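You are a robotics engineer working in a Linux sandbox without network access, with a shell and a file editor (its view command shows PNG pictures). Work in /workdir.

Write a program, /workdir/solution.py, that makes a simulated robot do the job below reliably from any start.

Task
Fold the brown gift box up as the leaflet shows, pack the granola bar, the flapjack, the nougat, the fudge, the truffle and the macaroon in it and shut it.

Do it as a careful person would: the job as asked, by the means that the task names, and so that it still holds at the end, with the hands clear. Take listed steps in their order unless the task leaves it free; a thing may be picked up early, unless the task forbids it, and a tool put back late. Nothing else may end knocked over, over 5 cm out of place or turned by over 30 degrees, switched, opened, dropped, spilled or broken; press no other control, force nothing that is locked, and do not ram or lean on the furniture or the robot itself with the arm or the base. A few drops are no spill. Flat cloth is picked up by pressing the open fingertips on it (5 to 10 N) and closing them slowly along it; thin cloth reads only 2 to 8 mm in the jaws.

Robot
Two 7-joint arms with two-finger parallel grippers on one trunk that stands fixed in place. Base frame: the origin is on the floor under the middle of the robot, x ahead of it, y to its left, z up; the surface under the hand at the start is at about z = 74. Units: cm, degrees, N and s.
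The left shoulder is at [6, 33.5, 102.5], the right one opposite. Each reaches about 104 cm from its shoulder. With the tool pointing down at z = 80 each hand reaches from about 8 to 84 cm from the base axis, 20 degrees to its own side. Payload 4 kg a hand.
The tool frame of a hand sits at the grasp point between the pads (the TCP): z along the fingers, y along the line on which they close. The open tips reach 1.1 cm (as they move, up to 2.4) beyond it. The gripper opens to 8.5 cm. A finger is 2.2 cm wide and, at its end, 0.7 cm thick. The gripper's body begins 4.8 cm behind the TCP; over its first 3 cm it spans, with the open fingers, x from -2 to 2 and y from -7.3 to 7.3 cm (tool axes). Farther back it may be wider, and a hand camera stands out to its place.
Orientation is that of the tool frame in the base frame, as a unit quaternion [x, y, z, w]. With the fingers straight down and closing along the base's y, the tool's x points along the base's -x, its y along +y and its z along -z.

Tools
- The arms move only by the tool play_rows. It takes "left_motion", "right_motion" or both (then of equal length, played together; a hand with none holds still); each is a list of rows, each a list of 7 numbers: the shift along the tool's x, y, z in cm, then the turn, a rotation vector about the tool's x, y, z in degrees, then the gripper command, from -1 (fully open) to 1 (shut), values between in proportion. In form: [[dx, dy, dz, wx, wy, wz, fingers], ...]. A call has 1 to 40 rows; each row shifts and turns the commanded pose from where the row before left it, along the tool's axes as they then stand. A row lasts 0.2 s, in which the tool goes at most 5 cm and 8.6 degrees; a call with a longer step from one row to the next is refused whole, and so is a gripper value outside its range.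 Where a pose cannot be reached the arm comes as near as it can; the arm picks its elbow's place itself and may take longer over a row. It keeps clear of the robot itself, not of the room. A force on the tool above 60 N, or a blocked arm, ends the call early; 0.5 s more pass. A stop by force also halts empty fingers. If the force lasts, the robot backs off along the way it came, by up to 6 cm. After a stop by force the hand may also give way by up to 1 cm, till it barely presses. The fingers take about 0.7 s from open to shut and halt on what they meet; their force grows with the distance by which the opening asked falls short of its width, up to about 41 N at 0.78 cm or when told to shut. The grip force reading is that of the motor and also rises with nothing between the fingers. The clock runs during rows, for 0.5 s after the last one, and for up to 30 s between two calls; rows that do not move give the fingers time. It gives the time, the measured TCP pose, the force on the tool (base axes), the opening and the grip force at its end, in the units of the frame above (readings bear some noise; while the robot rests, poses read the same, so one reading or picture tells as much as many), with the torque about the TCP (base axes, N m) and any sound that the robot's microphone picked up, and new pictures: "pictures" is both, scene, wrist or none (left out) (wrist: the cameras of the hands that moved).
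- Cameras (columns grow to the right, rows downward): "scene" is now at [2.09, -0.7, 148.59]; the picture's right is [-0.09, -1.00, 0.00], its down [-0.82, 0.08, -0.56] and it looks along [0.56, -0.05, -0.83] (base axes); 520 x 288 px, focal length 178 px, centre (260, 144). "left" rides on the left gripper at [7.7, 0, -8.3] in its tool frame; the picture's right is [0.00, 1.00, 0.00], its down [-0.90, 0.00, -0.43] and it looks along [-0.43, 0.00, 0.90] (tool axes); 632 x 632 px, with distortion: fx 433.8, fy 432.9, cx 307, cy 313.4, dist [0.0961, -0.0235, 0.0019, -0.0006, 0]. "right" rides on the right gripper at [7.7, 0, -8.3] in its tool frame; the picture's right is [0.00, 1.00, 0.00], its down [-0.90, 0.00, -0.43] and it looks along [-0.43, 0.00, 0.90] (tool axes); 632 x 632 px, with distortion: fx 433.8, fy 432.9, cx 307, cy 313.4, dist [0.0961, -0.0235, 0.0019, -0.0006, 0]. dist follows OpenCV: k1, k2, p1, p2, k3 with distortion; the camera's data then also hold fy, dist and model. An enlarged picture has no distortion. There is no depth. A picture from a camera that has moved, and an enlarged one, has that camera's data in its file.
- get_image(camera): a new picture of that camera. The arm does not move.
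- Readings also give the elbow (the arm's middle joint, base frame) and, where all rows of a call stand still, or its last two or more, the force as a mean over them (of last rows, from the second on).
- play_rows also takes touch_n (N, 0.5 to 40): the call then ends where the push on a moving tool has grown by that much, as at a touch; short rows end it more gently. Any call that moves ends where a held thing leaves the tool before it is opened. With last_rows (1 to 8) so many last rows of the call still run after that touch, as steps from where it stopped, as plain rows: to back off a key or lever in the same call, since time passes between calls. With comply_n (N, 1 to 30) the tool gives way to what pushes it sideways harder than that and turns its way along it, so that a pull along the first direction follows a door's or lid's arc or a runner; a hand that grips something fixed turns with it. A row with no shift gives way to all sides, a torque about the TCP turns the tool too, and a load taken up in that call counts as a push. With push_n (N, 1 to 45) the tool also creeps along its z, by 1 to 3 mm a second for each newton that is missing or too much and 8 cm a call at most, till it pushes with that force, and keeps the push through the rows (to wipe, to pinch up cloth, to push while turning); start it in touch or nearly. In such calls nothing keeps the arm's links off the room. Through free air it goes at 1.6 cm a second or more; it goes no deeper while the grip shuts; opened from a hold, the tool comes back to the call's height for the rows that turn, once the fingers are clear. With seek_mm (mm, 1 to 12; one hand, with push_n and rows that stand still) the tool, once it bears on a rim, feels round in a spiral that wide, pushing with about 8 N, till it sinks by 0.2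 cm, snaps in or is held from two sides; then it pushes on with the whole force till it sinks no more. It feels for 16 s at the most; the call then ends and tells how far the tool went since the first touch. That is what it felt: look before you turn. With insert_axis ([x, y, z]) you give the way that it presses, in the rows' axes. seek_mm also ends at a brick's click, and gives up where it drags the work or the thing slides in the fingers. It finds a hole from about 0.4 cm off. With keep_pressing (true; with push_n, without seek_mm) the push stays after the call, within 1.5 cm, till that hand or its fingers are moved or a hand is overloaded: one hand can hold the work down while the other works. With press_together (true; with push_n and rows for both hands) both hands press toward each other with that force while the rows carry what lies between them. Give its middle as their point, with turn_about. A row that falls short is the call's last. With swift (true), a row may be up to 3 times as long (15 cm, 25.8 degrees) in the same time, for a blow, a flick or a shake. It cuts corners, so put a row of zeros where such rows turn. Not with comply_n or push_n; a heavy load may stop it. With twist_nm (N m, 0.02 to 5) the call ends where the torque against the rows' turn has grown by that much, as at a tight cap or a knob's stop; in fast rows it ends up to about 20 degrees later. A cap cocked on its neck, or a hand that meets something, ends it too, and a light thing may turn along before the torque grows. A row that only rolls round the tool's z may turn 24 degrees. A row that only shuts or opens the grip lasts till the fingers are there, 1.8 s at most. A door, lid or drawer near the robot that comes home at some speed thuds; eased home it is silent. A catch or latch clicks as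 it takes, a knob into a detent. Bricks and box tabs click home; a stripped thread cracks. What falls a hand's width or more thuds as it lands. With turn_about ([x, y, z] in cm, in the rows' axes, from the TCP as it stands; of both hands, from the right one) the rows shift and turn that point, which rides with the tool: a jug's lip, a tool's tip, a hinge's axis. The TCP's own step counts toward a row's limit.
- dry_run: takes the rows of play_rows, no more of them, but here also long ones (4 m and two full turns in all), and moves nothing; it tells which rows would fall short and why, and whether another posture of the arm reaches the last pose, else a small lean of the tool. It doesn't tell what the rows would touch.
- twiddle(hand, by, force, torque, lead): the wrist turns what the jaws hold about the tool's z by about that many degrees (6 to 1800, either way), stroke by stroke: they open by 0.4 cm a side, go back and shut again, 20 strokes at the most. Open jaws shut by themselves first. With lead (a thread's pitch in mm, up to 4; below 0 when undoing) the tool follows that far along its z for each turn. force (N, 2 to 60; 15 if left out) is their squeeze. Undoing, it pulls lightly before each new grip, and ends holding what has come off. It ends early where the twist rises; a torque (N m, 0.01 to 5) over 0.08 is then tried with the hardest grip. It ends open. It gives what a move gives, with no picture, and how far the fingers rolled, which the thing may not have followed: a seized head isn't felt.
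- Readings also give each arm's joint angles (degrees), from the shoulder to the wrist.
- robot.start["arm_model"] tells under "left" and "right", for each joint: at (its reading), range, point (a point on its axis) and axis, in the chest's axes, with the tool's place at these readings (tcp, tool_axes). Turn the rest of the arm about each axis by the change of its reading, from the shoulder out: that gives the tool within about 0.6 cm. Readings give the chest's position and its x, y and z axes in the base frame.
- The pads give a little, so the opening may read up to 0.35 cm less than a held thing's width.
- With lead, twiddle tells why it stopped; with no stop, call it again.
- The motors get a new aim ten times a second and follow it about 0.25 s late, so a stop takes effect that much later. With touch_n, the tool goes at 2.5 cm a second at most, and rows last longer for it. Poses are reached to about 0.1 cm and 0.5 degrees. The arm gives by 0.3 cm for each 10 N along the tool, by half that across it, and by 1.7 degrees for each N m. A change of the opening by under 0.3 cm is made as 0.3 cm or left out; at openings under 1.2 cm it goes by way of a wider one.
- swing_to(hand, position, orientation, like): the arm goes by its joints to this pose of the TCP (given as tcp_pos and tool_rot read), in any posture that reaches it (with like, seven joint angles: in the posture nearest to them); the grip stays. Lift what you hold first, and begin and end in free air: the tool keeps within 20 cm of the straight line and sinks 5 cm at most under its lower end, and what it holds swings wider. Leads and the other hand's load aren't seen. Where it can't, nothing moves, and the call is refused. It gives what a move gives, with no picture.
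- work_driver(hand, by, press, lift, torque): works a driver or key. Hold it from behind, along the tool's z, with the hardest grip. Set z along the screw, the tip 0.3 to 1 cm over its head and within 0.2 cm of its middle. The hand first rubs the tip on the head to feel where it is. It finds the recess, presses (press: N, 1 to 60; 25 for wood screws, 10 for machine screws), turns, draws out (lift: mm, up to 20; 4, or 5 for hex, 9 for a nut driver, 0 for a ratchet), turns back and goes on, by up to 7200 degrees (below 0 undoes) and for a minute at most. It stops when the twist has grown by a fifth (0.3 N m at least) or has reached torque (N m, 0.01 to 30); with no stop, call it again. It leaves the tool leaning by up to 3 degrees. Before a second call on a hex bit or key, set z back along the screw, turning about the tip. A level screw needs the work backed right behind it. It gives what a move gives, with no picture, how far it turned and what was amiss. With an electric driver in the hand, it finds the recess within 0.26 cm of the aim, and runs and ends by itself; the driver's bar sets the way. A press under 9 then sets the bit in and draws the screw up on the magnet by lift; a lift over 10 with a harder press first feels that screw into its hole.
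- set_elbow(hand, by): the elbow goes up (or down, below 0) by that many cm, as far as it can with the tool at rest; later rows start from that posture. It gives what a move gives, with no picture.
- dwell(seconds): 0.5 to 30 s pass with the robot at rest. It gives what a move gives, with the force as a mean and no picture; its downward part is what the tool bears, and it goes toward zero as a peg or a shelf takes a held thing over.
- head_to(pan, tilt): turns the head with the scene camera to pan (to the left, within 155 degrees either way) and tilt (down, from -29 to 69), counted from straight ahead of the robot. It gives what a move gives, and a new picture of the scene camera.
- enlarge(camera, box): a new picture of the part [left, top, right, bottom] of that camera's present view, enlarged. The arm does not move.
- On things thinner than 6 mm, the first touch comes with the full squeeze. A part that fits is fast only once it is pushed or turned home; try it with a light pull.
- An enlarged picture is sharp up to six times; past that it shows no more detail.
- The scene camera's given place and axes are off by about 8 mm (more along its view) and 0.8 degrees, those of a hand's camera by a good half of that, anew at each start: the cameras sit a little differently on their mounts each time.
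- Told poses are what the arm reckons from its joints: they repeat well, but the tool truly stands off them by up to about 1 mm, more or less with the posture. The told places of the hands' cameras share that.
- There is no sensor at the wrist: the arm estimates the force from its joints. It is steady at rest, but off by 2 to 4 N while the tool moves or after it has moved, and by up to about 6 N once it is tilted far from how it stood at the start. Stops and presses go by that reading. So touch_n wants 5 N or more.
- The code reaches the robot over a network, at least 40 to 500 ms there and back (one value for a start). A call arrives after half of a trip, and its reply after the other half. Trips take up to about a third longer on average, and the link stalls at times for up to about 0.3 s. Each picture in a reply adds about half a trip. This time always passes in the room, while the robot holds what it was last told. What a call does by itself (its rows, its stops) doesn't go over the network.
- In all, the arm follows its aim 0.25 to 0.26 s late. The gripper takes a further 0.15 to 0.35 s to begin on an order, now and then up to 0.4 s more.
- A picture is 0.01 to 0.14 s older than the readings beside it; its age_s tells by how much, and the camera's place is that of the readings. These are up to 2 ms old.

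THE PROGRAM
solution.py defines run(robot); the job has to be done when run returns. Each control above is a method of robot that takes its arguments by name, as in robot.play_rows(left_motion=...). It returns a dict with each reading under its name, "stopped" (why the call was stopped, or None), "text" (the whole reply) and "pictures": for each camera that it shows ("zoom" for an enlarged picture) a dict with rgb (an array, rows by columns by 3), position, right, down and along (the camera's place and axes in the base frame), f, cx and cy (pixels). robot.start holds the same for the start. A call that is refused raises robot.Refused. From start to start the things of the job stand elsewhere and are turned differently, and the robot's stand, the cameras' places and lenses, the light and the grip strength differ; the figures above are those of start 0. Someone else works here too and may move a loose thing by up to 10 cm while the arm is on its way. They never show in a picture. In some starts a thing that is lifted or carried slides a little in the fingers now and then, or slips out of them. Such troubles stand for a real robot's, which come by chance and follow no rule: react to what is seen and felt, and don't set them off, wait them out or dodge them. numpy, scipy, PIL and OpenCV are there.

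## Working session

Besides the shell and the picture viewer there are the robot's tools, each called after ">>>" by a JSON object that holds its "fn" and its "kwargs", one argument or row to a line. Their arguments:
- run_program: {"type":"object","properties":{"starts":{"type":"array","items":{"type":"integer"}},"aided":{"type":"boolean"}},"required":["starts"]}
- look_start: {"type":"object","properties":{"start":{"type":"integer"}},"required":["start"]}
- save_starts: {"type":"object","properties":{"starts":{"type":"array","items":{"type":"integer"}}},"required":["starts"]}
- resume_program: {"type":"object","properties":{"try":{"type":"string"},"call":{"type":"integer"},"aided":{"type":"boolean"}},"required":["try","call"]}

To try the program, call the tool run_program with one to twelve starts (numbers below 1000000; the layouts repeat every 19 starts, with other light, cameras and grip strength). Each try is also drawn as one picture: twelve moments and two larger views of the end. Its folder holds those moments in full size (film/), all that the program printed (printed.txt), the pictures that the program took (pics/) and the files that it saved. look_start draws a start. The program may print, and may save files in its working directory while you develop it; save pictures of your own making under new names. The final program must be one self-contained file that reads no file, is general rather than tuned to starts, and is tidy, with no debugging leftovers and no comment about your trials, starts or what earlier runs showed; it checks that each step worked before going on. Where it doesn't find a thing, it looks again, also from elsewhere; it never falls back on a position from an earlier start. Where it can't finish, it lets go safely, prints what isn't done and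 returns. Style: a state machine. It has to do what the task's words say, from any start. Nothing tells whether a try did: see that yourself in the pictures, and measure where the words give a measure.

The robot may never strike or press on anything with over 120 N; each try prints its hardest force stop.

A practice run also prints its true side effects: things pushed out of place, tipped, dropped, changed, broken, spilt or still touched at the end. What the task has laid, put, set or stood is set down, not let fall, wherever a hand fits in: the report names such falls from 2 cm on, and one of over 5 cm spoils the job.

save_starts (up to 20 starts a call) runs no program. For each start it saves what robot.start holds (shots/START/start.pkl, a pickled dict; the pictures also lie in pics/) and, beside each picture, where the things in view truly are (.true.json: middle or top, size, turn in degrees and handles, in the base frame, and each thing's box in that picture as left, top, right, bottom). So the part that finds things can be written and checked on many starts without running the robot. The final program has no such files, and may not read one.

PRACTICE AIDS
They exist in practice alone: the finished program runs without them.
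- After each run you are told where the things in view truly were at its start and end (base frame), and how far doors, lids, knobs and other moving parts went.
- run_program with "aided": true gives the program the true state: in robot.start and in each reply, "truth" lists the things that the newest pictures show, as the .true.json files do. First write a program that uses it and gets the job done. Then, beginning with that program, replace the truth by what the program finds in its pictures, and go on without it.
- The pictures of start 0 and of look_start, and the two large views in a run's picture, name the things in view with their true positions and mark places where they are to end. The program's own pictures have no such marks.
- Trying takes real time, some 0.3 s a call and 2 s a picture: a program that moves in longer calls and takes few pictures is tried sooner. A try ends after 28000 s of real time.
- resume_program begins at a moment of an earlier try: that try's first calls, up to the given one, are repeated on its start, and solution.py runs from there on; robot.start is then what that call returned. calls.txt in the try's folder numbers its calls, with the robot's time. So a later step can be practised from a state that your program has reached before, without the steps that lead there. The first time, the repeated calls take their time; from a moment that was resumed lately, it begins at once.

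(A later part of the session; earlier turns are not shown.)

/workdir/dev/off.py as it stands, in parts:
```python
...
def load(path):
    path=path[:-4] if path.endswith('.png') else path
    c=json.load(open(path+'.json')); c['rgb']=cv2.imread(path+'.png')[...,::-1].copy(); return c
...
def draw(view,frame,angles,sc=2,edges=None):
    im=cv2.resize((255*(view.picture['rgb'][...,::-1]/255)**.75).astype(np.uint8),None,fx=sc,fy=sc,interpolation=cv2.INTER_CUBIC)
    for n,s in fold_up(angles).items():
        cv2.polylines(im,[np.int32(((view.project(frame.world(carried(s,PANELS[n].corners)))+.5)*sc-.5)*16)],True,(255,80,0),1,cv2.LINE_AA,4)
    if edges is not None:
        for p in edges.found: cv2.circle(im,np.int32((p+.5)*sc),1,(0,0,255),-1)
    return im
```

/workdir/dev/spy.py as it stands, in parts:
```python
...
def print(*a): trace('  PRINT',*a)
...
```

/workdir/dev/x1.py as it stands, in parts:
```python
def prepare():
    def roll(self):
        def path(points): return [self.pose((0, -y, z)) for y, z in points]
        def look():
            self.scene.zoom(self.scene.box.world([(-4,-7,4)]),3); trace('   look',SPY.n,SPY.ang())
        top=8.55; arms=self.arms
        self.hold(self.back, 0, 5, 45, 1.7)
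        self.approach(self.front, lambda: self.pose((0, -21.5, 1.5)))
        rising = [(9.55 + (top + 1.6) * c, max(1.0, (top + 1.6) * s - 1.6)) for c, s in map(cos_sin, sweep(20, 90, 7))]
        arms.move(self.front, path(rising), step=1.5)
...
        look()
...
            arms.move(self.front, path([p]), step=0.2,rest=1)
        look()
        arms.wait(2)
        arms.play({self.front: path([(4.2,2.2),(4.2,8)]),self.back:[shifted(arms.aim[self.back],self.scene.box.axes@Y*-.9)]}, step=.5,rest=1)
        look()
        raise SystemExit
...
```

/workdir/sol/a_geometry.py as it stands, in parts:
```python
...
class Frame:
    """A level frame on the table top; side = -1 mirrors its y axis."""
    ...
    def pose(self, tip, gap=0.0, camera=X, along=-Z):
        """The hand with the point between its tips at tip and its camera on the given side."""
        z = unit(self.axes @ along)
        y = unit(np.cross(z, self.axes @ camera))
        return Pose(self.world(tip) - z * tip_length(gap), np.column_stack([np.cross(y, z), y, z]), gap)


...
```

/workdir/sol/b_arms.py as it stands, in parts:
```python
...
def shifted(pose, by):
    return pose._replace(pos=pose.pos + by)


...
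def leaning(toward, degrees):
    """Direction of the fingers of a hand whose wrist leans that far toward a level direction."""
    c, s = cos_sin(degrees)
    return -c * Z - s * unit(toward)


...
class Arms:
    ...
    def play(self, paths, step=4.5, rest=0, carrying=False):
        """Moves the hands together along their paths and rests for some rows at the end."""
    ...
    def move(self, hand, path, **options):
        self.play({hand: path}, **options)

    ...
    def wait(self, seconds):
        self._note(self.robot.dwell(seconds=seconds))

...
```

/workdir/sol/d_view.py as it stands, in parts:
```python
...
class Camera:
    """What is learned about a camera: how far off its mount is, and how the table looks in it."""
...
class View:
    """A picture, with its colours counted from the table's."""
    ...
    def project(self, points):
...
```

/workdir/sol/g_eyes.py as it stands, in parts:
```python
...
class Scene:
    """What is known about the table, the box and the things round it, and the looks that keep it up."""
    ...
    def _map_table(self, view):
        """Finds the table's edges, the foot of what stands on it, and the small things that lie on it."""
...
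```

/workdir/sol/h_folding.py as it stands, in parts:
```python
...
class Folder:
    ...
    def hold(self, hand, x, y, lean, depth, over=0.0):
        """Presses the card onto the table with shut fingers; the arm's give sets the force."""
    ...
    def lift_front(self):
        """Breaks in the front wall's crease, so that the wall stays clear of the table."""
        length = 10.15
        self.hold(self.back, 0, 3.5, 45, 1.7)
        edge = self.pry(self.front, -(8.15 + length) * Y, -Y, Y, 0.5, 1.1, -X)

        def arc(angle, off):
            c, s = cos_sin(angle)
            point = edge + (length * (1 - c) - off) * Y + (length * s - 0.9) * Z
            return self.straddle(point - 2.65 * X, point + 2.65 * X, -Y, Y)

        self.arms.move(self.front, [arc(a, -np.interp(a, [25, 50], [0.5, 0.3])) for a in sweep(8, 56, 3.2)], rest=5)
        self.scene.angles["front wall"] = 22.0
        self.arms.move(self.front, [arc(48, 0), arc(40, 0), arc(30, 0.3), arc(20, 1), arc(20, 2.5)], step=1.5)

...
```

```bash
cd /workdir; dev/pr; dev/mv . 14 99 l
```

```text
== /workdir/runs/038_start12
   see 5 [43.8  0.1  0.4] err [-0.12 -0.   -0.32] fw=24 fs=83 ffe=94 fbe=88/88 ns=87 nfe=90 nbe=88/88 | things 5
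#5 t=325 front wall
   look 23 fbe=88 ffe=90 fw=89 iw=62 nbe=88 ns=91 wt=97
   look 32 fbe=88 ffe=90 fw=89 iw=61 nbe=88 ns=91 wt=97
   look 35 fbe=88 fw=50 iw=35 nbe=88 nfe=88 ns=88 wt=57
END 35 377 fbe=88 fw=50 iw=35 nbe=88 nfe=88 ns=88 wt=57
14 341 roll l [-0 -9.5 8.6] d[-0.02 0.01 0.06] F[2 -2 1] 0.0 21 E -19 ffe=88 fw=83 iw=7 nfe=90 wt=9 
15 344 roll l [0 -4.3 6.2] d[0.01 0.01 0.16] F[1 -3 4] 0.0 22 E -19 ffe=109 fw=93 iw=12 nfe=110 wt=63 
16 346 roll l [-0 -4.3 5.4] d[-0 0.34 0.28] F[-2 3 7] 0.0 17 E -19 ffe=108 fw=90 iw=15 nfe=108 wt=74 
17 348 roll l [0 -4.7 4.5] d[0.01 0.28 0.29] F[-2 2 7] 0.0 22 E -19 ffe=98 fw=86 iw=14 nfe=100 wt=92 
18 350 roll l [0 -4.8 4.3] d[0.03 0.33 0.96] F[-4 1 19] 0.0 21 E -19 ffe=98 fw=86 iw=20 nfe=99 wt=90 
19 352 roll l [0.1 -4.8 2.6] d[0.07 0.36 0.2] F[1 3 5] 0.0 21 E -19 ffe=90 fw=88 iw=42 nfe=90 wt=97 
20 353 roll l [0.1 -5.1 2.2] d[0.05 0.42 0.31] F[-0 3 8] 0.0 21 E -19 ffe=90 fw=88 iw=51 nfe=90 wt=98 
21 355 roll l [0 -5.4 2] d[0.04 0.72 0.2] F[1 10 3] 0.0 21 E -19 ffe=90 fw=89 iw=61 nfe=90 wt=98 
22 356 roll l [0.1 -5.8 2.2] d[0.08 1.18 0.37] F[-1 15 5] 0.0 22 E -20 ffe=90 fw=89 iw=62 nfe=90 wt=97 
24 358 roll l [0.1 -6 2.4] d[0.05 1.3 0.09] F[1 19 -2] 0.0 21 E -20 ffe=90 fw=89 iw=62 ns=91 wt=97 
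25 360 roll l [-0 -6.2 2.8] d[-0.05 1.4 0.03] F[-0 21 -3] 0.0 21 E -19 ffe=90 fw=89 iw=62 ns=91 wt=97 
26 361 roll l [-0.1 -6.4 3.3] d[-0.06 1.23 0.06] F[-0 19 -4] 0.0 22 E -20 ffe=90 fw=89 iw=62 ns=91 wt=97 
27 363 roll l [-0 -6.4 3.2] d[-0.05 1.13 0.84] F[-4 15 13] 0.0 21 E -20 ffe=90 fw=89 iw=62 ns=91 wt=97 
28 365 roll l [0.1 -6.3 2.9] d[0.06 1.27 1.09] F[-3 15 19] 0.0 22 E -20 ffe=90 fw=89 iw=61 ns=91 wt=97 
29 366 roll l [0.2 -6.1 2.5] d[0.13 1.41 1.24] F[-3 16 23] 0.0 22 E -20 ffe=90 fw=89 iw=61 ns=91 wt=97 
30 368 roll l [0.2 -6 2.3] d[0.17 1.53 1.37] F[-3 16 25] 0.0 22 E -20 ffe=90 fw=89 iw=61 ns=91 wt=97 
31 369 roll l [0.3 -5.9 2] d[0.23 1.61 1.54] F[-2 17 27] 0.0 22 E -20 ffe=90 fw=89 iw=61 ns=91 wt=97 
33 372 roll l [0.3 -5.9 2] d[0.23 1.61 1.53] F[-2 17 27] 0.0 22 E -20 ffe=90 fw=89 iw=62 ns=91 wt=97 
34 377 roll l [0.1 -4.2 7.9] d[0.08 -0.03 -0.07] F[-1 1 -0] 0.0 22 E -19 fs=87 fw=50 iw=35 ns=88 wt=57 
```

```bash
cd /workdir
python3 - <<'E'
s=open('/workdir/dev/x1.py').read()
a=s.index("        arms.move(self.front, path(((9,8.5)"); b=s.index("        look()\n        arms.wait")
s=s[:a]+'''        arms.move(self.front, path(((9,8.5),(7.5,8.3),(6.3,7.5),(5.0,6.9),(3.6,6.3),(3.0,5.5))), step=0.6)
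        for p in ((3.0,4.8),(3.2,4.2),(3.5,3.6),(3.8,3.0),(3.9,2.3),(4.1,1.6),(5.1,1.1),(6.0,1.1),(6.8,1.1)):
            arms.move(self.front, path([p]), step=0.25,rest=1)
        look()
        for p in ((7.3,1.3),(7.7,1.5)):
            arms.play({self.front: path([p]),self.back:[shifted(arms.aim[self.back],self.scene.box.axes@Y*.45)]}, step=0.2,rest=1)
        for p in ((7.6,1.0),(7.6,.6),(7.6,.2)):
            arms.move(self.front, path([p]), step=0.2,rest=1)
'''+s[b:]
s=s.replace("self.hold(self.back, 0, 3.5,","self.hold(self.back, 0, 5,")
open('/workdir/dev/x1.py','w').write(s)
E
dev/mk 036_start12 169 "front wall" dev/x1.py
```

```text
(no output)
```

>>> {"fn": "resume_program", "kwargs": {
  "try": "036_start12",
  "call": 169,
  "aided": true
}}

```text
start 12: the program ran to its end; ended at 374 s after 34 calls; force stops 0; side effects: gift box is still touched; picture: runs/039_start12/film.png
truly, at the start (base frame, cm): brown gift box middle [43.2, -8.3, 74.1], turned 155.0 degrees; granola bar middle [52.0, 19.6, 74.8], turned 159.0 degrees; brown gift box inside top [43.1, -8.5, 74.3], turned 155.0 degrees; flapjack middle [58.9, 12.0, 74.9], turned 46.0 degrees; nougat middle [69.4, -4.4, 75.0], turned -54.0 degrees; fudge middle [66.1, 12.3, 75.0], turned -3.0 degrees; truffle middle [67.5, -23.9, 75.1], turned -93.0 degrees; macaroon middle [63.3, -8.6, 75.1], turned 178.0 degrees; brown gift box inner wall middle [50.0, 6.2, 74.1], turned to 0.0 degrees (shut 90.0, open 0.0); brown gift box right front ear middle [37.8, 6.1, 74.1], turned to -0.0 degrees (shut 90.0, open 0.0); brown gift box wall top middle [48.9, 3.7, 74.1], turned to -0.0 degrees (shut 90.0, open 0.0); brown gift box front wall middle [47.7, 1.3, 74.1], turned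 to -0.0 degrees (shut 90.0, open 0.0); brown gift box left back ear middle [48.7, -22.5, 74.1], turned to 0.0 degrees (shut 90.0, open 0.0); brown gift box left lid wing middle [43.3, -31.5, 74.1], turned to 0.0 degrees (shut 90.0, open 0.0); brown gift box back wall middle [38.7, -17.9, 74.1], turned to -0.0 degrees (shut 90.0, open 0.0); brown gift box lid middle [34.4, -26.9, 74.1], turned to -0.0 degrees (shut 90.0, open 0.0)
truly, at the end (base frame, cm): brown gift box middle [44.1, 0.7, 74.1], turned -179.0 degrees; granola bar middle [52.0, 21.7, 74.8], turned 162.0 degrees; brown gift box inside top [44.1, 0.5, 74.3], turned -179.0 degrees; flapjack middle [59.6, 12.7, 74.9], turned 37.0 degrees; nougat middle [69.4, -4.4, 75.0], turned -54.0 degrees; truffle middle [67.5, -23.9, 75.1], turned -93.0 degrees; macaroon middle [63.3, -8.6, 75.1], turned 178.0 degrees; brown gift box back wall middle [44.3, -9.9, 74.2], turned to 0.1 degrees (shut 90.0, open 0.0); brown gift box right back ear middle [38.2, -7.4, 76.6], turned to 87.8 degrees (shut 90.0, open 0.0); brown gift box left back ear middle [50.4, -7.1, 76.7], turned to 87.5 degrees (shut 90.0, open 0.0); brown gift box inner wall middle [43.9, 9.5, 79.5], turned to 63.6 degrees (shut 90.0, open 0.0); brown gift box wall top middle [43.8, 11.8, 78.3], turned to 42.2 degrees (shut 90.0, open 0.0); brown gift box front wall middle [43.9, 10.3, 76.1], turned to 52.1 degrees (shut 90.0, open 0.0); brown gift box right front ear middle [38.1, 8.5, 76.6], turned to 88.6 degrees (shut 90.0, open 0.0); brown gift box left front ear middle [49.8, 8.8, 76.7], turned to 87.2 degrees (shut 90.0, open 0.0); brown gift box right side middle [35.4, 0.5, 76.6], turned to 88.1 degrees (shut 90.0, open 0.0)
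truly, parts that move: brown gift box inner wall turns from 90 (shut) to 0 (open) degrees: 0 at the start, 0 to 108 on the way, 63.6 at the end; brown gift box right front ear turns from 90 (shut) to 0 (open) degrees: -0 at the start, -0 to 112.7 on the way, 88.6 at the end; brown gift box wall top turns from 90 (shut) to 0 (open) degrees: -0 at the start, -0 to 76.3 on the way, 42.2 at the end; brown gift box front wall turns from 90 (shut) to 0 (open) degrees: -0 at the start, -0 to 92.8 on the way, 52.1 at the end; brown gift box left back ear turns from 90 (shut) to 0 (open) degrees: 0 at the start, 0 to 87.5 on the way, 87.5 at the end; brown gift box left lid wing turns from 90 (shut) to 0 (open) degrees: 0 at the start, 0 to 0 on the way, 0 at the end; brown gift box back wall turns from 90 (shut) to 0 (open) degrees: -0 at the start, -0 to 0.1 on the way, 0.1 at the end; brown gift box lid turns from 90 (shut) to 0 (open) degrees: -0 at the start, -0 to -0 on the way, -0 at the end
```

```bash
cd /workdir; dev/pr; dev/mv . 14 99 l
```

```text
== /workdir/runs/039_start12
   see 5 [43.8  0.1  0.4] err [-0.12 -0.01 -0.32] fw=24 fs=83 ffe=94 fbe=88/88 ns=87 nfe=90 nbe=88/88 | things 5
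#5 t=325 front wall
   look 25 fbe=88 ffe=90 fw=89 iw=98 nbe=88 nfe=90 wt=73
   look 31 fbe=88 ffe=90 fw=90 iw=108 nbe=88 nfe=90 wt=70
   look 34 fbe=88 ffe=87 fw=52 iw=64 nbe=88 nfe=89 wt=42
END 34 374 fbe=88 ffe=87 fw=52 iw=64 nbe=88 nfe=89 wt=42
14 341 roll l [-0 -9.5 8.6] d[-0.02 0.03 0.05] F[1 -2 0] 0.0 22 E -20 ffe=88 fw=84 iw=7 nfe=90 wt=8 
15 344 roll l [0.1 -3.1 5.8] d[0.1 -0.14 0.34] F[0 -5 8] 0.0 22 E -20 ffe=112 fw=93 iw=21 nfe=113 wt=60 
16 346 roll l [0.1 -3.1 5.3] d[0.11 -0.12 0.49] F[-1 -4 13] 0.0 17 E -20 ffe=112 fw=92 iw=33 nfe=112 wt=56 
17 347 roll l [0.1 -3.1 5.1] d[0.11 0.05 0.88] F[-3 -3 18] 0.0 17 E -20 ffe=112 fw=92 iw=38 nfe=112 wt=56 
18 349 roll l [0.1 -3.3 4.8] d[0.14 0.23 1.16] F[-4 -2 23] 0.0 16 E -20 ffe=110 fw=92 iw=49 nfe=111 wt=49 
19 350 roll l [0.1 -3.4 4.4] d[0.11 0.37 1.42] F[-4 -1 28] 0.0 21 E -20 ffe=109 fw=91 iw=61 nfe=110 wt=43 
20 352 roll l [-0.1 -3.7 2.4] d[-0.07 0.16 0.12] F[-0 2 4] 0.0 22 E -20 ffe=90 fw=89 iw=64 nfe=91 wt=68 
21 353 roll l [0.1 -4 1.8] d[0.05 0.08 0.22] F[-0 2 5] 0.0 22 E -20 ffe=89 fw=87 iw=65 nfe=90 wt=75 
22 355 roll l [0 -4.9 1.2] d[0.03 0.16 0.05] F[1 4 2] 0.0 21 E -20 ffe=89 fw=88 iw=81 nfe=89 wt=76 
23 357 roll l [0 -5.6 1.1] d[0.03 0.37 0] F[-1 7 0] 0.0 22 E -20 ffe=90 fw=89 iw=93 nfe=90 wt=76 
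24 358 roll l [0 -6 1.2] d[0.01 0.73 0.1] F[0 14 1] 0.0 22 E -20 ffe=90 fw=89 iw=98 nfe=90 wt=74 
26 360 roll l [-0 -6.3 1.4] d[-0.02 0.93 0.09] F[-0 17 -1] 0.0 22 E -20 ffe=90 fw=90 iw=107 nfe=90 wt=70 
27 362 roll l [-0 -6.4 1.4] d[-0.04 1.24 -0.09] F[1 23 -6] 0.0 21 E -21 ffe=90 fw=90 iw=108 nfe=90 wt=70 
28 363 roll l [-0 -6.5 1.4] d[-0.05 1.13 0.4] F[-2 20 5] 0.0 21 E -21 ffe=90 fw=90 iw=108 nfe=90 wt=70 
29 364 roll l [-0 -6.5 1.4] d[-0.05 1.13 0.8] F[-3 19 13] 0.0 21 E -21 ffe=90 fw=90 iw=108 nfe=90 wt=70 
30 366 roll l [-0 -6.5 1.4] d[-0.04 1.13 1.19] F[-5 17 22] 0.0 22 E -21 ffe=90 fw=90 iw=108 nfe=90 wt=70 
32 369 roll l [-0 -6.5 1.4] d[-0.04 1.13 1.19] F[-5 17 22] 0.0 21 E -21 ffe=90 fw=90 iw=108 nfe=90 wt=70 
33 374 roll l [0.1 -4.3 8.1] d[0.08 -0.06 0.05] F[1 0 -1] 0.0 22 E -20 ffe=87 fw=52 iw=64 nfe=89 wt=42 
```

```bash
cd /workdir && python3 - <<'E'
s=open('/workdir/dev/x1.py').read()
s=s.replace("def path(points): return [self.pose((0, -y, z)) for y, z in points]","def path(points,lean=0): return [self.pose((0, -y, z),along=leaning(Y,np.interp(y,[3.9,5.4],[0,lean]))) for y, z in points]")
a=s.index("        arms.move(self.front, path(((9,8.5)"); b=s.index("        look()\n        raise")
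s=s[:a]+'''        arms.move(self.front, path(((9,8.5),(7.5,8.3),(6.3,7.5),(5.0,6.9),(3.6,6.3),(2.8,5.5),(2.8,4.2))), step=0.6)
        for p in ((3.4,3.0),(3.9,2.5),(4.6,2.0),(5.5,1.7),(6.3,1.7),(7.1,1.7)):
            arms.move(self.front, path([p],10), step=0.25,rest=1)
        look()
        for p in ((7.6,1.7),):
            arms.play({self.front: path([p],10),self.back:[shifted(arms.aim[self.back],self.scene.box.axes@Y*.7)]}, step=0.2,rest=1)
        for p in ((7.6,1.2),(7.6,.8),(7.6,.4)):
            arms.move(self.front, path([p],10), step=0.2,rest=1)
        look()
        arms.wait(2)
        arms.play({self.front: path([(5.4,1.3),(4.2,2.2),(4.2,8)],10),self.back:[shifted(arms.aim[self.back],self.scene.box.axes@Y*-.7)]}, step=.5,rest=1)
'''+s[b:]
open('/workdir/dev/x1.py','w').write(s)
E
dev/mk 036_start12 169 "front wall" dev/x1.py
```

```text
(no output)
```

>>> {"fn": "resume_program", "kwargs": {
  "try": "036_start12",
  "call": 169,
  "aided": true
}}

```text
start 12: the program ran to its end; ended at 369 s after 30 calls; force stops 0; side effects: gift box is still touched; picture: runs/040_start12/film.png
truly, at the start (base frame, cm): brown gift box middle [43.2, -8.3, 74.1], turned 155.0 degrees; granola bar middle [52.0, 19.6, 74.8], turned 159.0 degrees; brown gift box inside top [43.1, -8.5, 74.3], turned 155.0 degrees; flapjack middle [58.9, 12.0, 74.9], turned 46.0 degrees; nougat middle [69.4, -4.4, 75.0], turned -54.0 degrees; fudge middle [66.1, 12.3, 75.0], turned -3.0 degrees; truffle middle [67.5, -23.9, 75.1], turned -93.0 degrees; macaroon middle [63.3, -8.6, 75.1], turned 178.0 degrees; brown gift box inner wall middle [50.0, 6.2, 74.1], turned to 0.0 degrees (shut 90.0, open 0.0); brown gift box right front ear middle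 [37.8, 6.1, 74.1], turned to -0.0 degrees (shut 90.0, open 0.0); brown gift box wall top middle [48.9, 3.7, 74.1], turned to -0.0 degrees (shut 90.0, open 0.0); brown gift box front wall middle [47.7, 1.3, 74.1], turned to -0.0 degrees (shut 90.0, open 0.0); brown gift box left back ear middle [48.7, -22.5, 74.1], turned to 0.0 degrees (shut 90.0, open 0.0); brown gift box left lid wing middle [43.3, -31.5, 74.1], turned to 0.0 degrees (shut 90.0, open 0.0); brown gift box back wall middle [38.7, -17.9, 74.1], turned to -0.0 degrees (shut 90.0, open 0.0); brown gift box lid middle [34.4, -26.9, 74.1], turned to -0.0 degrees (shut 90.0, open 0.0)
truly, at the end (base frame, cm): brown gift box middle [44.1, 0.4, 74.1], turned -179.0 degrees; granola bar middle [52.0, 21.7, 74.8], turned 162.0 degrees; brown gift box inside top [44.1, 0.3, 74.3], turned -179.0 degrees; flapjack middle [59.6, 12.7, 74.9], turned 37.0 degrees; nougat middle [69.4, -4.4, 75.0], turned -54.0 degrees; fudge middle [66.1, 12.3, 75.0], turned -3.0 degrees; truffle middle [67.5, -23.9, 75.1], turned -93.0 degrees; macaroon middle [63.3, -8.6, 75.1], turned 178.0 degrees; brown gift box back wall middle [44.3, -10.1, 74.2], turned to 0.0 degrees (shut 90.0, open 0.0); brown gift box right back ear middle [38.2, -7.6, 76.6], turned to 87.8 degrees (shut 90.0, open 0.0); brown gift box left back ear middle [50.3, -7.4, 76.7], turned to 87.5 degrees (shut 90.0, open 0.0); brown gift box inner wall middle [43.9, 9.4, 79.6], turned to 68.9 degrees (shut 90.0, open 0.0); brown gift box wall top middle [43.9, 11.6, 78.3], turned to 34.9 degrees (shut 90.0, open 0.0); brown gift box front wall middle [43.9, 10.1, 76.1], turned to 51.8 degrees (shut 90.0, open 0.0); brown gift box right front ear middle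 [38.1, 8.2, 76.7], turned to 88.9 degrees (shut 90.0, open 0.0); brown gift box left front ear middle [49.8, 8.5, 76.7], turned to 87.2 degrees (shut 90.0, open 0.0)
truly, parts that move: brown gift box inner wall turns from 90 (shut) to 0 (open) degrees: 0 at the start, 0 to 116.9 on the way, 68.9 at the end; brown gift box right front ear turns from 90 (shut) to 0 (open) degrees: -0 at the start, -0 to 111.8 on the way, 88.9 at the end; brown gift box wall top turns from 90 (shut) to 0 (open) degrees: -0 at the start, -0 to 64.3 on the way, 34.9 at the end; brown gift box front wall turns from 90 (shut) to 0 (open) degrees: -0 at the start, -0 to 92.6 on the way, 51.8 at the end; brown gift box left back ear turns from 90 (shut) to 0 (open) degrees: 0 at the start, 0 to 87.5 on the way, 87.5 at the end; brown gift box left lid wing turns from 90 (shut) to 0 (open) degrees: 0 at the start, 0 to 0 on the way, 0 at the end; brown gift box back wall turns from 90 (shut) to 0 (open) degrees: -0 at the start, -0 to -0 on the way, 0 at the end; brown gift box lid turns from 90 (shut) to 0 (open) degrees: -0 at the start, -0 to -0 on the way, -0 at the end
```

```bash
cd /workdir; dev/pr; dev/mv . 14 99 l
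```

```text
== /workdir/runs/040_start12
   see 5 [43.8  0.1  0.4] err [-0.12 -0.01 -0.32] fw=24 fs=83 ffe=94 fbe=88/88 ns=87 nfe=90 nbe=88/88 | things 5
#5 t=325 front wall
   look 22 fbe=88 ffe=90 fw=90 iw=116 nbe=88 nfe=90 wt=63
   look 27 fbe=88 ffe=90 fw=90 iw=116 nbe=88 nfe=90 wt=63
   look 30 fbe=88 ffe=87 fw=52 iw=69 nbe=88 nfe=89 wt=35
END 30 368 fbe=88 ffe=87 fw=52 iw=69 nbe=88 nfe=89 wt=35
14 340 roll l [-0.1 -9.6 8.6] d[-0.12 0 0.01] F[-0 -2 3] 0.0 21 E -20 ffe=88 fw=83 iw=7 nfe=90 wt=8 
15 344 roll l [-0 -3 5.2] d[-0.02 -0.19 0.97] F[-3 -9 22] 0.0 17 E -20 ffe=111 fw=93 iw=43 nfe=112 wt=49 
16 346 roll l [0 -3.2 4.7] d[-0 0.19 1.66] F[-5 -4 34] 0.0 18 E -20 ffe=109 fw=92 iw=63 nfe=110 wt=38 
17 348 roll l [0 -3.4 4.4] d[0 0.52 1.89] F[-6 -1 36] 0.0 22 E -20 ffe=107 fw=91 iw=72 nfe=108 wt=33 
18 349 roll l [-0 -4.3 2.2] d[-0.05 0.31 0.16] F[-0 3 2] 0.0 21 E -20 ffe=89 fw=87 iw=76 nfe=90 wt=64 
19 351 roll l [-0.1 -5.1 1.8] d[-0.09 0.39 0.13] F[-1 6 1] 0.0 22 E -20 ffe=89 fw=88 iw=89 nfe=90 wt=63 
20 353 roll l [-0.1 -5.8 1.8] d[-0.07 0.48 0.06] F[-0 7 -0] 0.0 22 E -20 ffe=89 fw=89 iw=103 nfe=90 wt=62 
21 354 roll l [-0.1 -6.5 1.6] d[-0.1 0.63 -0.05] F[0 10 -1] 0.0 21 E -20 ffe=90 fw=90 iw=116 nfe=90 wt=63 
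23 356 roll l [-0.1 -6.5 1.7] d[-0.11 1.09 -0.03] F[1 17 -4] 0.0 22 E -20 ffe=90 fw=90 iw=117 nfe=90 wt=63 
24 358 roll l [-0.1 -6.5 1.7] d[-0.11 1.08 0.47] F[-1 15 6] 0.0 22 E -20 ffe=90 fw=90 iw=117 nfe=90 wt=63 
25 359 roll l [-0 -6.5 1.4] d[-0.04 1.08 0.59] F[-1 14 9] 0.0 22 E -20 ffe=90 fw=90 iw=117 nfe=90 wt=63 
26 360 roll l [0 -6.5 1] d[0 1.07 0.57] F[-1 13 10] 0.0 22 E -20 ffe=90 fw=90 iw=116 nfe=90 wt=63 
28 363 roll l [0 -6.5 1] d[0 1.07 0.57] F[-1 13 10] 0.0 22 E -20 ffe=90 fw=90 iw=116 nfe=90 wt=63 
29 368 roll l [-0 -4.3 8] d[-0.01 -0.08 0.04] F[-1 -0 -2] 0.0 22 E -20 ffe=87 fw=52 iw=69 nfe=89 wt=35 
```

```bash
cd /workdir && python3 - <<'E'
s=open('/workdir/dev/x1.py').read()
a=s.index("        arms.move(self.front, path(((9,8.5)"); b=s.index("        look()\n        raise")
s=s[:a]+'''        arms.move(self.front, path(((9,8.5),(7.5,8.3),(6.3,7.5),(5.0,6.9),(3.6,6.3),(2.8,5.5),(2.8,4.4))), step=0.6)
        for p in ((3.4,4.0),(3.9,3.6),(4.2,2.8),(4.7,2.2),(5.5,2.0),(7.1,2.0)):
            arms.move(self.front, path([p],8), step=0.25,rest=1)
        for p in ((7.6,2.0),):
            arms.play({self.front: path([p],8),self.back:[shifted(arms.aim[self.back],self.scene.box.axes@Y*.7)]}, step=0.2,rest=1)
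        for p in ((7.6,1.6),(7.6,1.2),(7.6,.8),(7.6,.4),(7.6,0),(7.6,-.3)):
            arms.move(self.front, path([p],4), step=0.2,rest=1)
        look()
        arms.wait(2)
        arms.play({self.front: path([(5.4,1.3),(4.2,2.2),(4.2,8)],4),self.back:[shifted(arms.aim[self.back],self.scene.box.axes@Y*-.7)]}, step=.5,rest=1)
'''+s[b:]
s=s.replace("[(-4,-7,4)]),3)","[(-1,-7,4)]),3)")
open('/workdir/dev/x1.py','w').write(s)
E
dev/mk 036_start12 169 "front wall" dev/x1.py
```

```text
(no output)
```

>>> {"fn": "resume_program", "kwargs": {
  "try": "036_start12",
  "call": 169,
  "aided": true
}}

```text
start 12: the program ran to its end; ended at 373 s after 32 calls; force stops 0; side effects: gift box is still touched; picture: runs/041_start12/film.png
truly, at the start (base frame, cm): brown gift box middle [43.2, -8.3, 74.1], turned 155.0 degrees; granola bar middle [52.0, 19.6, 74.8], turned 159.0 degrees; brown gift box inside top [43.1, -8.5, 74.3], turned 155.0 degrees; flapjack middle [58.9, 12.0, 74.9], turned 46.0 degrees; nougat middle [69.4, -4.4, 75.0], turned -54.0 degrees; fudge middle [66.1, 12.3, 75.0], turned -3.0 degrees; truffle middle [67.5, -23.9, 75.1], turned -93.0 degrees; macaroon middle [63.3, -8.6, 75.1], turned 178.0 degrees; brown gift box inner wall middle [50.0, 6.2, 74.1], turned to 0.0 degrees (shut 90.0, open 0.0); brown gift box right front ear middle [37.8, 6.1, 74.1], turned to -0.0 degrees (shut 90.0, open 0.0); brown gift box wall top middle [48.9, 3.7, 74.1], turned to -0.0 degrees (shut 90.0, open 0.0); brown gift box front wall middle [47.7, 1.3, 74.1], turned to -0.0 degrees (shut 90.0, open 0.0); brown gift box left back ear middle [48.7, -22.5, 74.1], turned to 0.0 degrees (shut 90.0, open 0.0); brown gift box left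 lid wing middle [43.3, -31.5, 74.1], turned to 0.0 degrees (shut 90.0, open 0.0); brown gift box back wall middle [38.7, -17.9, 74.1], turned to -0.0 degrees (shut 90.0, open 0.0); brown gift box lid middle [34.4, -26.9, 74.1], turned to -0.0 degrees (shut 90.0, open 0.0)
truly, at the end (base frame, cm): brown gift box middle [44.0, 0.5, 74.1], turned -179.0 degrees; granola bar middle [52.0, 21.7, 74.8], turned 162.0 degrees; brown gift box inside top [44.0, 0.4, 74.3], turned -179.0 degrees; flapjack middle [59.6, 12.7, 74.9], turned 37.0 degrees; nougat middle [69.4, -4.4, 75.0], turned -54.0 degrees; truffle middle [67.5, -23.9, 75.1], turned -93.0 degrees; macaroon middle [63.3, -8.6, 75.1], turned 178.0 degrees; brown gift box back wall middle [44.2, -10.0, 74.2], turned to 0.1 degrees (shut 90.0, open 0.0); brown gift box right back ear middle [38.2, -7.5, 76.6], turned to 87.8 degrees (shut 90.0, open 0.0); brown gift box left back ear middle [50.2, -7.3, 76.6], turned to 87.5 degrees (shut 90.0, open 0.0); brown gift box wall top middle [43.9, 8.4, 79.0], turned to 82.3 degrees (shut 90.0, open 0.0); brown gift box inner wall middle [43.9, 8.0, 76.7], turned to 96.8 degrees (shut 90.0, open 0.0); brown gift box front wall middle [43.9, 8.7, 76.6], turned to 89.5 degrees (shut 90.0, open 0.0); brown gift box right front ear middle [38.1, 8.3, 76.6], turned to 89.6 degrees (shut 90.0, open 0.0); brown gift box left front ear middle [49.7, 8.5, 76.6], turned to 89.6 degrees (shut 90.0, open 0.0); brown gift box right side middle [35.3, 0.4, 76.6], turned to 88.8 degrees (shut 90.0, open 0.0)
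truly, parts that move: brown gift box inner wall turns from 90 (shut) to 0 (open) degrees: 0 at the start, 0 to 109.2 on the way, 96.8 at the end; brown gift box right front ear turns from 90 (shut) to 0 (open) degrees: -0 at the start, -0 to 111.5 on the way, 89.6 at the end; brown gift box wall top turns from 90 (shut) to 0 (open) degrees: -0 at the start, -0 to 82.3 on the way, 82.3 at the end; brown gift box front wall turns from 90 (shut) to 0 (open) degrees: -0 at the start, -0 to 92.6 on the way, 89.5 at the end; brown gift box left back ear turns from 90 (shut) to 0 (open) degrees: 0 at the start, 0 to 87.5 on the way, 87.5 at the end; brown gift box left lid wing turns from 90 (shut) to 0 (open) degrees: 0 at the start, 0 to 0 on the way, 0 at the end; brown gift box back wall turns from 90 (shut) to 0 (open) degrees: -0 at the start, -0 to 0.1 on the way, 0.1 at the end; brown gift box lid turns from 90 (shut) to 0 (open) degrees: -0 at the start, -0 to -0 on the way, -0 at the end
```

```bash
cd /workdir; dev/pr; dev/mv . 15 99 l
```

```text
== /workdir/runs/041_start12
   see 5 [43.8  0.1  0.4] err [-0.12 -0.   -0.32] fw=24 fs=83 ffe=94 fbe=88/88 ns=87 nfe=90 nbe=88/88 | things 5
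#5 t=325 front wall
   TEXT 27 heard: click, click
   look 29 fbe=88 ffe=90 fw=90 iw=100 nbe=88 nfe=90 wt=81
   look 32 fbe=88 ffe=90 fw=90 iw=97 nbe=88 nfe=90 wt=82
END 32 373 fbe=88 ffe=90 fw=90 iw=97 nbe=88 nfe=90 wt=82
15 345 roll l [0.1 -3 5.2] d[0.11 -0.21 0.81] F[-3 -7 18] 0.0 17 E -20 ffe=111 fw=93 iw=41 nfe=112 wt=50 
16 346 roll l [0.2 -3.1 5] d[0.14 0.33 0.95] F[-2 1 19] 0.0 17 E -20 ffe=110 fw=92 iw=47 nfe=111 wt=48 
17 348 roll l [0.1 -3.2 4.7] d[0.12 0.65 1.1] F[-2 6 19] 0.0 17 E -20 ffe=109 fw=92 iw=57 nfe=110 wt=43 
18 349 roll l [0.1 -4.1 2.9] d[0.07 0.08 0.14] F[0 2 4] 0.0 22 E -20 ffe=89 fw=87 iw=62 nfe=90 wt=68 
19 351 roll l [0.1 -4.5 2.3] d[0.05 0.22 0.14] F[-0 3 4] 0.0 22 E -20 ffe=89 fw=87 iw=69 nfe=90 wt=71 
20 352 roll l [0 -5.1 2.1] d[-0.01 0.39 0.05] F[1 7 2] 0.0 22 E -20 ffe=89 fw=88 iw=80 nfe=90 wt=71 
21 355 roll l [-0 -6.3 2] d[-0.04 0.75 0.01] F[1 12 -0] 0.0 21 E -20 ffe=90 fw=89 iw=102 nfe=90 wt=71 
22 356 roll l [-0.1 -6.5 2] d[-0.07 1.08 0.01] F[1 17 -2] 0.0 22 E -20 ffe=90 fw=90 iw=108 nfe=90 wt=70 
23 358 roll l [-0 -6.5 2] d[-0.04 1.11 0.45] F[-1 16 5] 0.0 22 E -20 ffe=90 fw=90 iw=109 nfe=90 wt=71 
24 359 roll l [-0 -6.5 1.8] d[-0.05 1.09 0.61] F[-2 15 8] 0.0 22 E -20 ffe=90 fw=90 iw=109 nfe=90 wt=71 
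25 360 roll l [0.1 -6.5 1.4] d[0.04 1.1 0.65] F[-2 15 9] 0.0 22 E -20 ffe=90 fw=90 iw=109 nfe=90 wt=72 
26 362 roll l [0.1 -6.5 1.3] d[0.04 1.09 0.86] F[-3 14 14] 0.0 21 E -20 ffe=90 fw=90 iw=108 nfe=90 wt=72 
27 363 roll l [0.1 -6.5 1.1] d[0.04 1.1 1.15] F[-4 13 22] 0.0 21 E -20 ffe=90 fw=90 iw=100 nfe=90 wt=80 
28 364 roll l [0.1 -6.5 1.1] d[0.04 1.1 1.45] F[-5 12 27] 0.0 22 E -20 ffe=90 fw=90 iw=100 nfe=90 wt=81 
30 368 roll l [0.1 -6.5 1.1] d[0.04 1.1 1.43] F[-5 12 27] 0.0 21 E -20 ffe=90 fw=90 iw=98 nfe=90 wt=82 
31 373 roll l [0 -4.3 8] d[0.03 -0.1 0] F[0 1 0] 0.0 22 E -20 ffe=90 fw=90 iw=97 nfe=90 wt=82 
```

```bash
cd /workdir
cat >> dev/off.py <<'E'
def views(run): return {r['n']:dict(r,run=run) for r in pickle.load(open(f'/workdir/runs/{run}/views.pkl','rb'))}
def view_of(r):
    c=Camera(); c.mount=r['mount']; c.table_tone=r['tone']
    return View(dict(r['pic'],rgb=cv2.imread(f"/workdir/runs/{r['run']}/v{r['n']:03d}.png")[...,::-1].copy()),c,r['hidden'])
def show(ims,cols=2,sc=1):
    ims=[cv2.resize(i if i.ndim==3 else cv2.cvtColor(np.uint8(np.clip(i*255.,0,255)),cv2.COLOR_GRAY2BGR),None,fx=sc,fy=sc,interpolation=cv2.INTER_AREA if sc<1 else cv2.INTER_LINEAR) for i in ims]
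    h=max(i.shape[0] for i in ims); w=max(i.shape[1] for i in ims)
    ims=[np.pad(i,((0,h-i.shape[0]),(0,w-i.shape[1]),(0,0))) for i in ims]
    while len(ims)%cols: ims.append(ims[0]*0)
    cv2.imwrite('/workdir/tmp/a.png',np.vstack([np.hstack(ims[i:i+cols]) for i in range(0,len(ims),cols)]))
def bgr(v): return (255*(v.picture['rgb'][...,::-1]/255)**.75).astype(np.uint8)
E
cat > tmp/t.py <<'E'
exec(open('/workdir/dev/off.py').read())
ims=[]
for run,ns in (('036_start9',(97,105)),('036_start10',(90,98))):
    V=views(run)
    for n in ns:
        r=V[n]; v=view_of(r); r2=V[n+1]; sc=Scene(None,None); sc.box=Frame(*r2['box']); sc.angles=r2['angles']; sc._map_table(v)
        im=draw(v,sc.box,sc.angles,1)
        for c in sc.clutter:
            print(n,c.mean(0)[:2],len(c),end='; ')
            for p in v.project(c)[::3]: cv2.circle(im,np.int32(p),0,(0,0,255))
        print(sc.near_edge,sc.right_edge); ims.append(im)
show(ims,2,1.2)
E
python3 tmp/t.py
```

```text
97 [ 57.92 -20.15] 204; 97 [59.82  8.03] 291; 97 [60.98 -6.34] 127; 97 [66.35 21.96] 268; 97 [ 65.21 -23.62] 159; 97 [68.6  -6.12] 195; 22.900000000000016 -47.00000000000017
105 [ 31.14 -16.09] 49; 105 [ 57.92 -20.13] 211; 105 [59.8   8.05] 291; 105 [61.01 -6.4 ] 119; 105 [66.36 21.96] 271; 105 [ 65.22 -23.65] 159; 105 [68.63 -6.09] 191; 22.900000000000016 -47.00000000000017
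90 [ 54.88 -31.59] 192; 90 [60.94 11.71] 279; 90 [ 60.55 -15.92] 156; 90 [66.5  -0.65] 129; 90 [67.64 10.71] 265; 90 [ 68.71 -19.2 ] 198; 27.400000000000027 -52.10000000000012
98 [ 34.53 -10.47] 27; 98 [ 54.95 -31.55] 195; 98 [ 60.47 -15.91] 148; 98 [61.16 11.69] 259; 98 [66.4  -0.68] 120; 98 [67.66 10.65] 256; 98 [ 68.76 -19.27] 200; 27.400000000000027 -52.10000000000012
```

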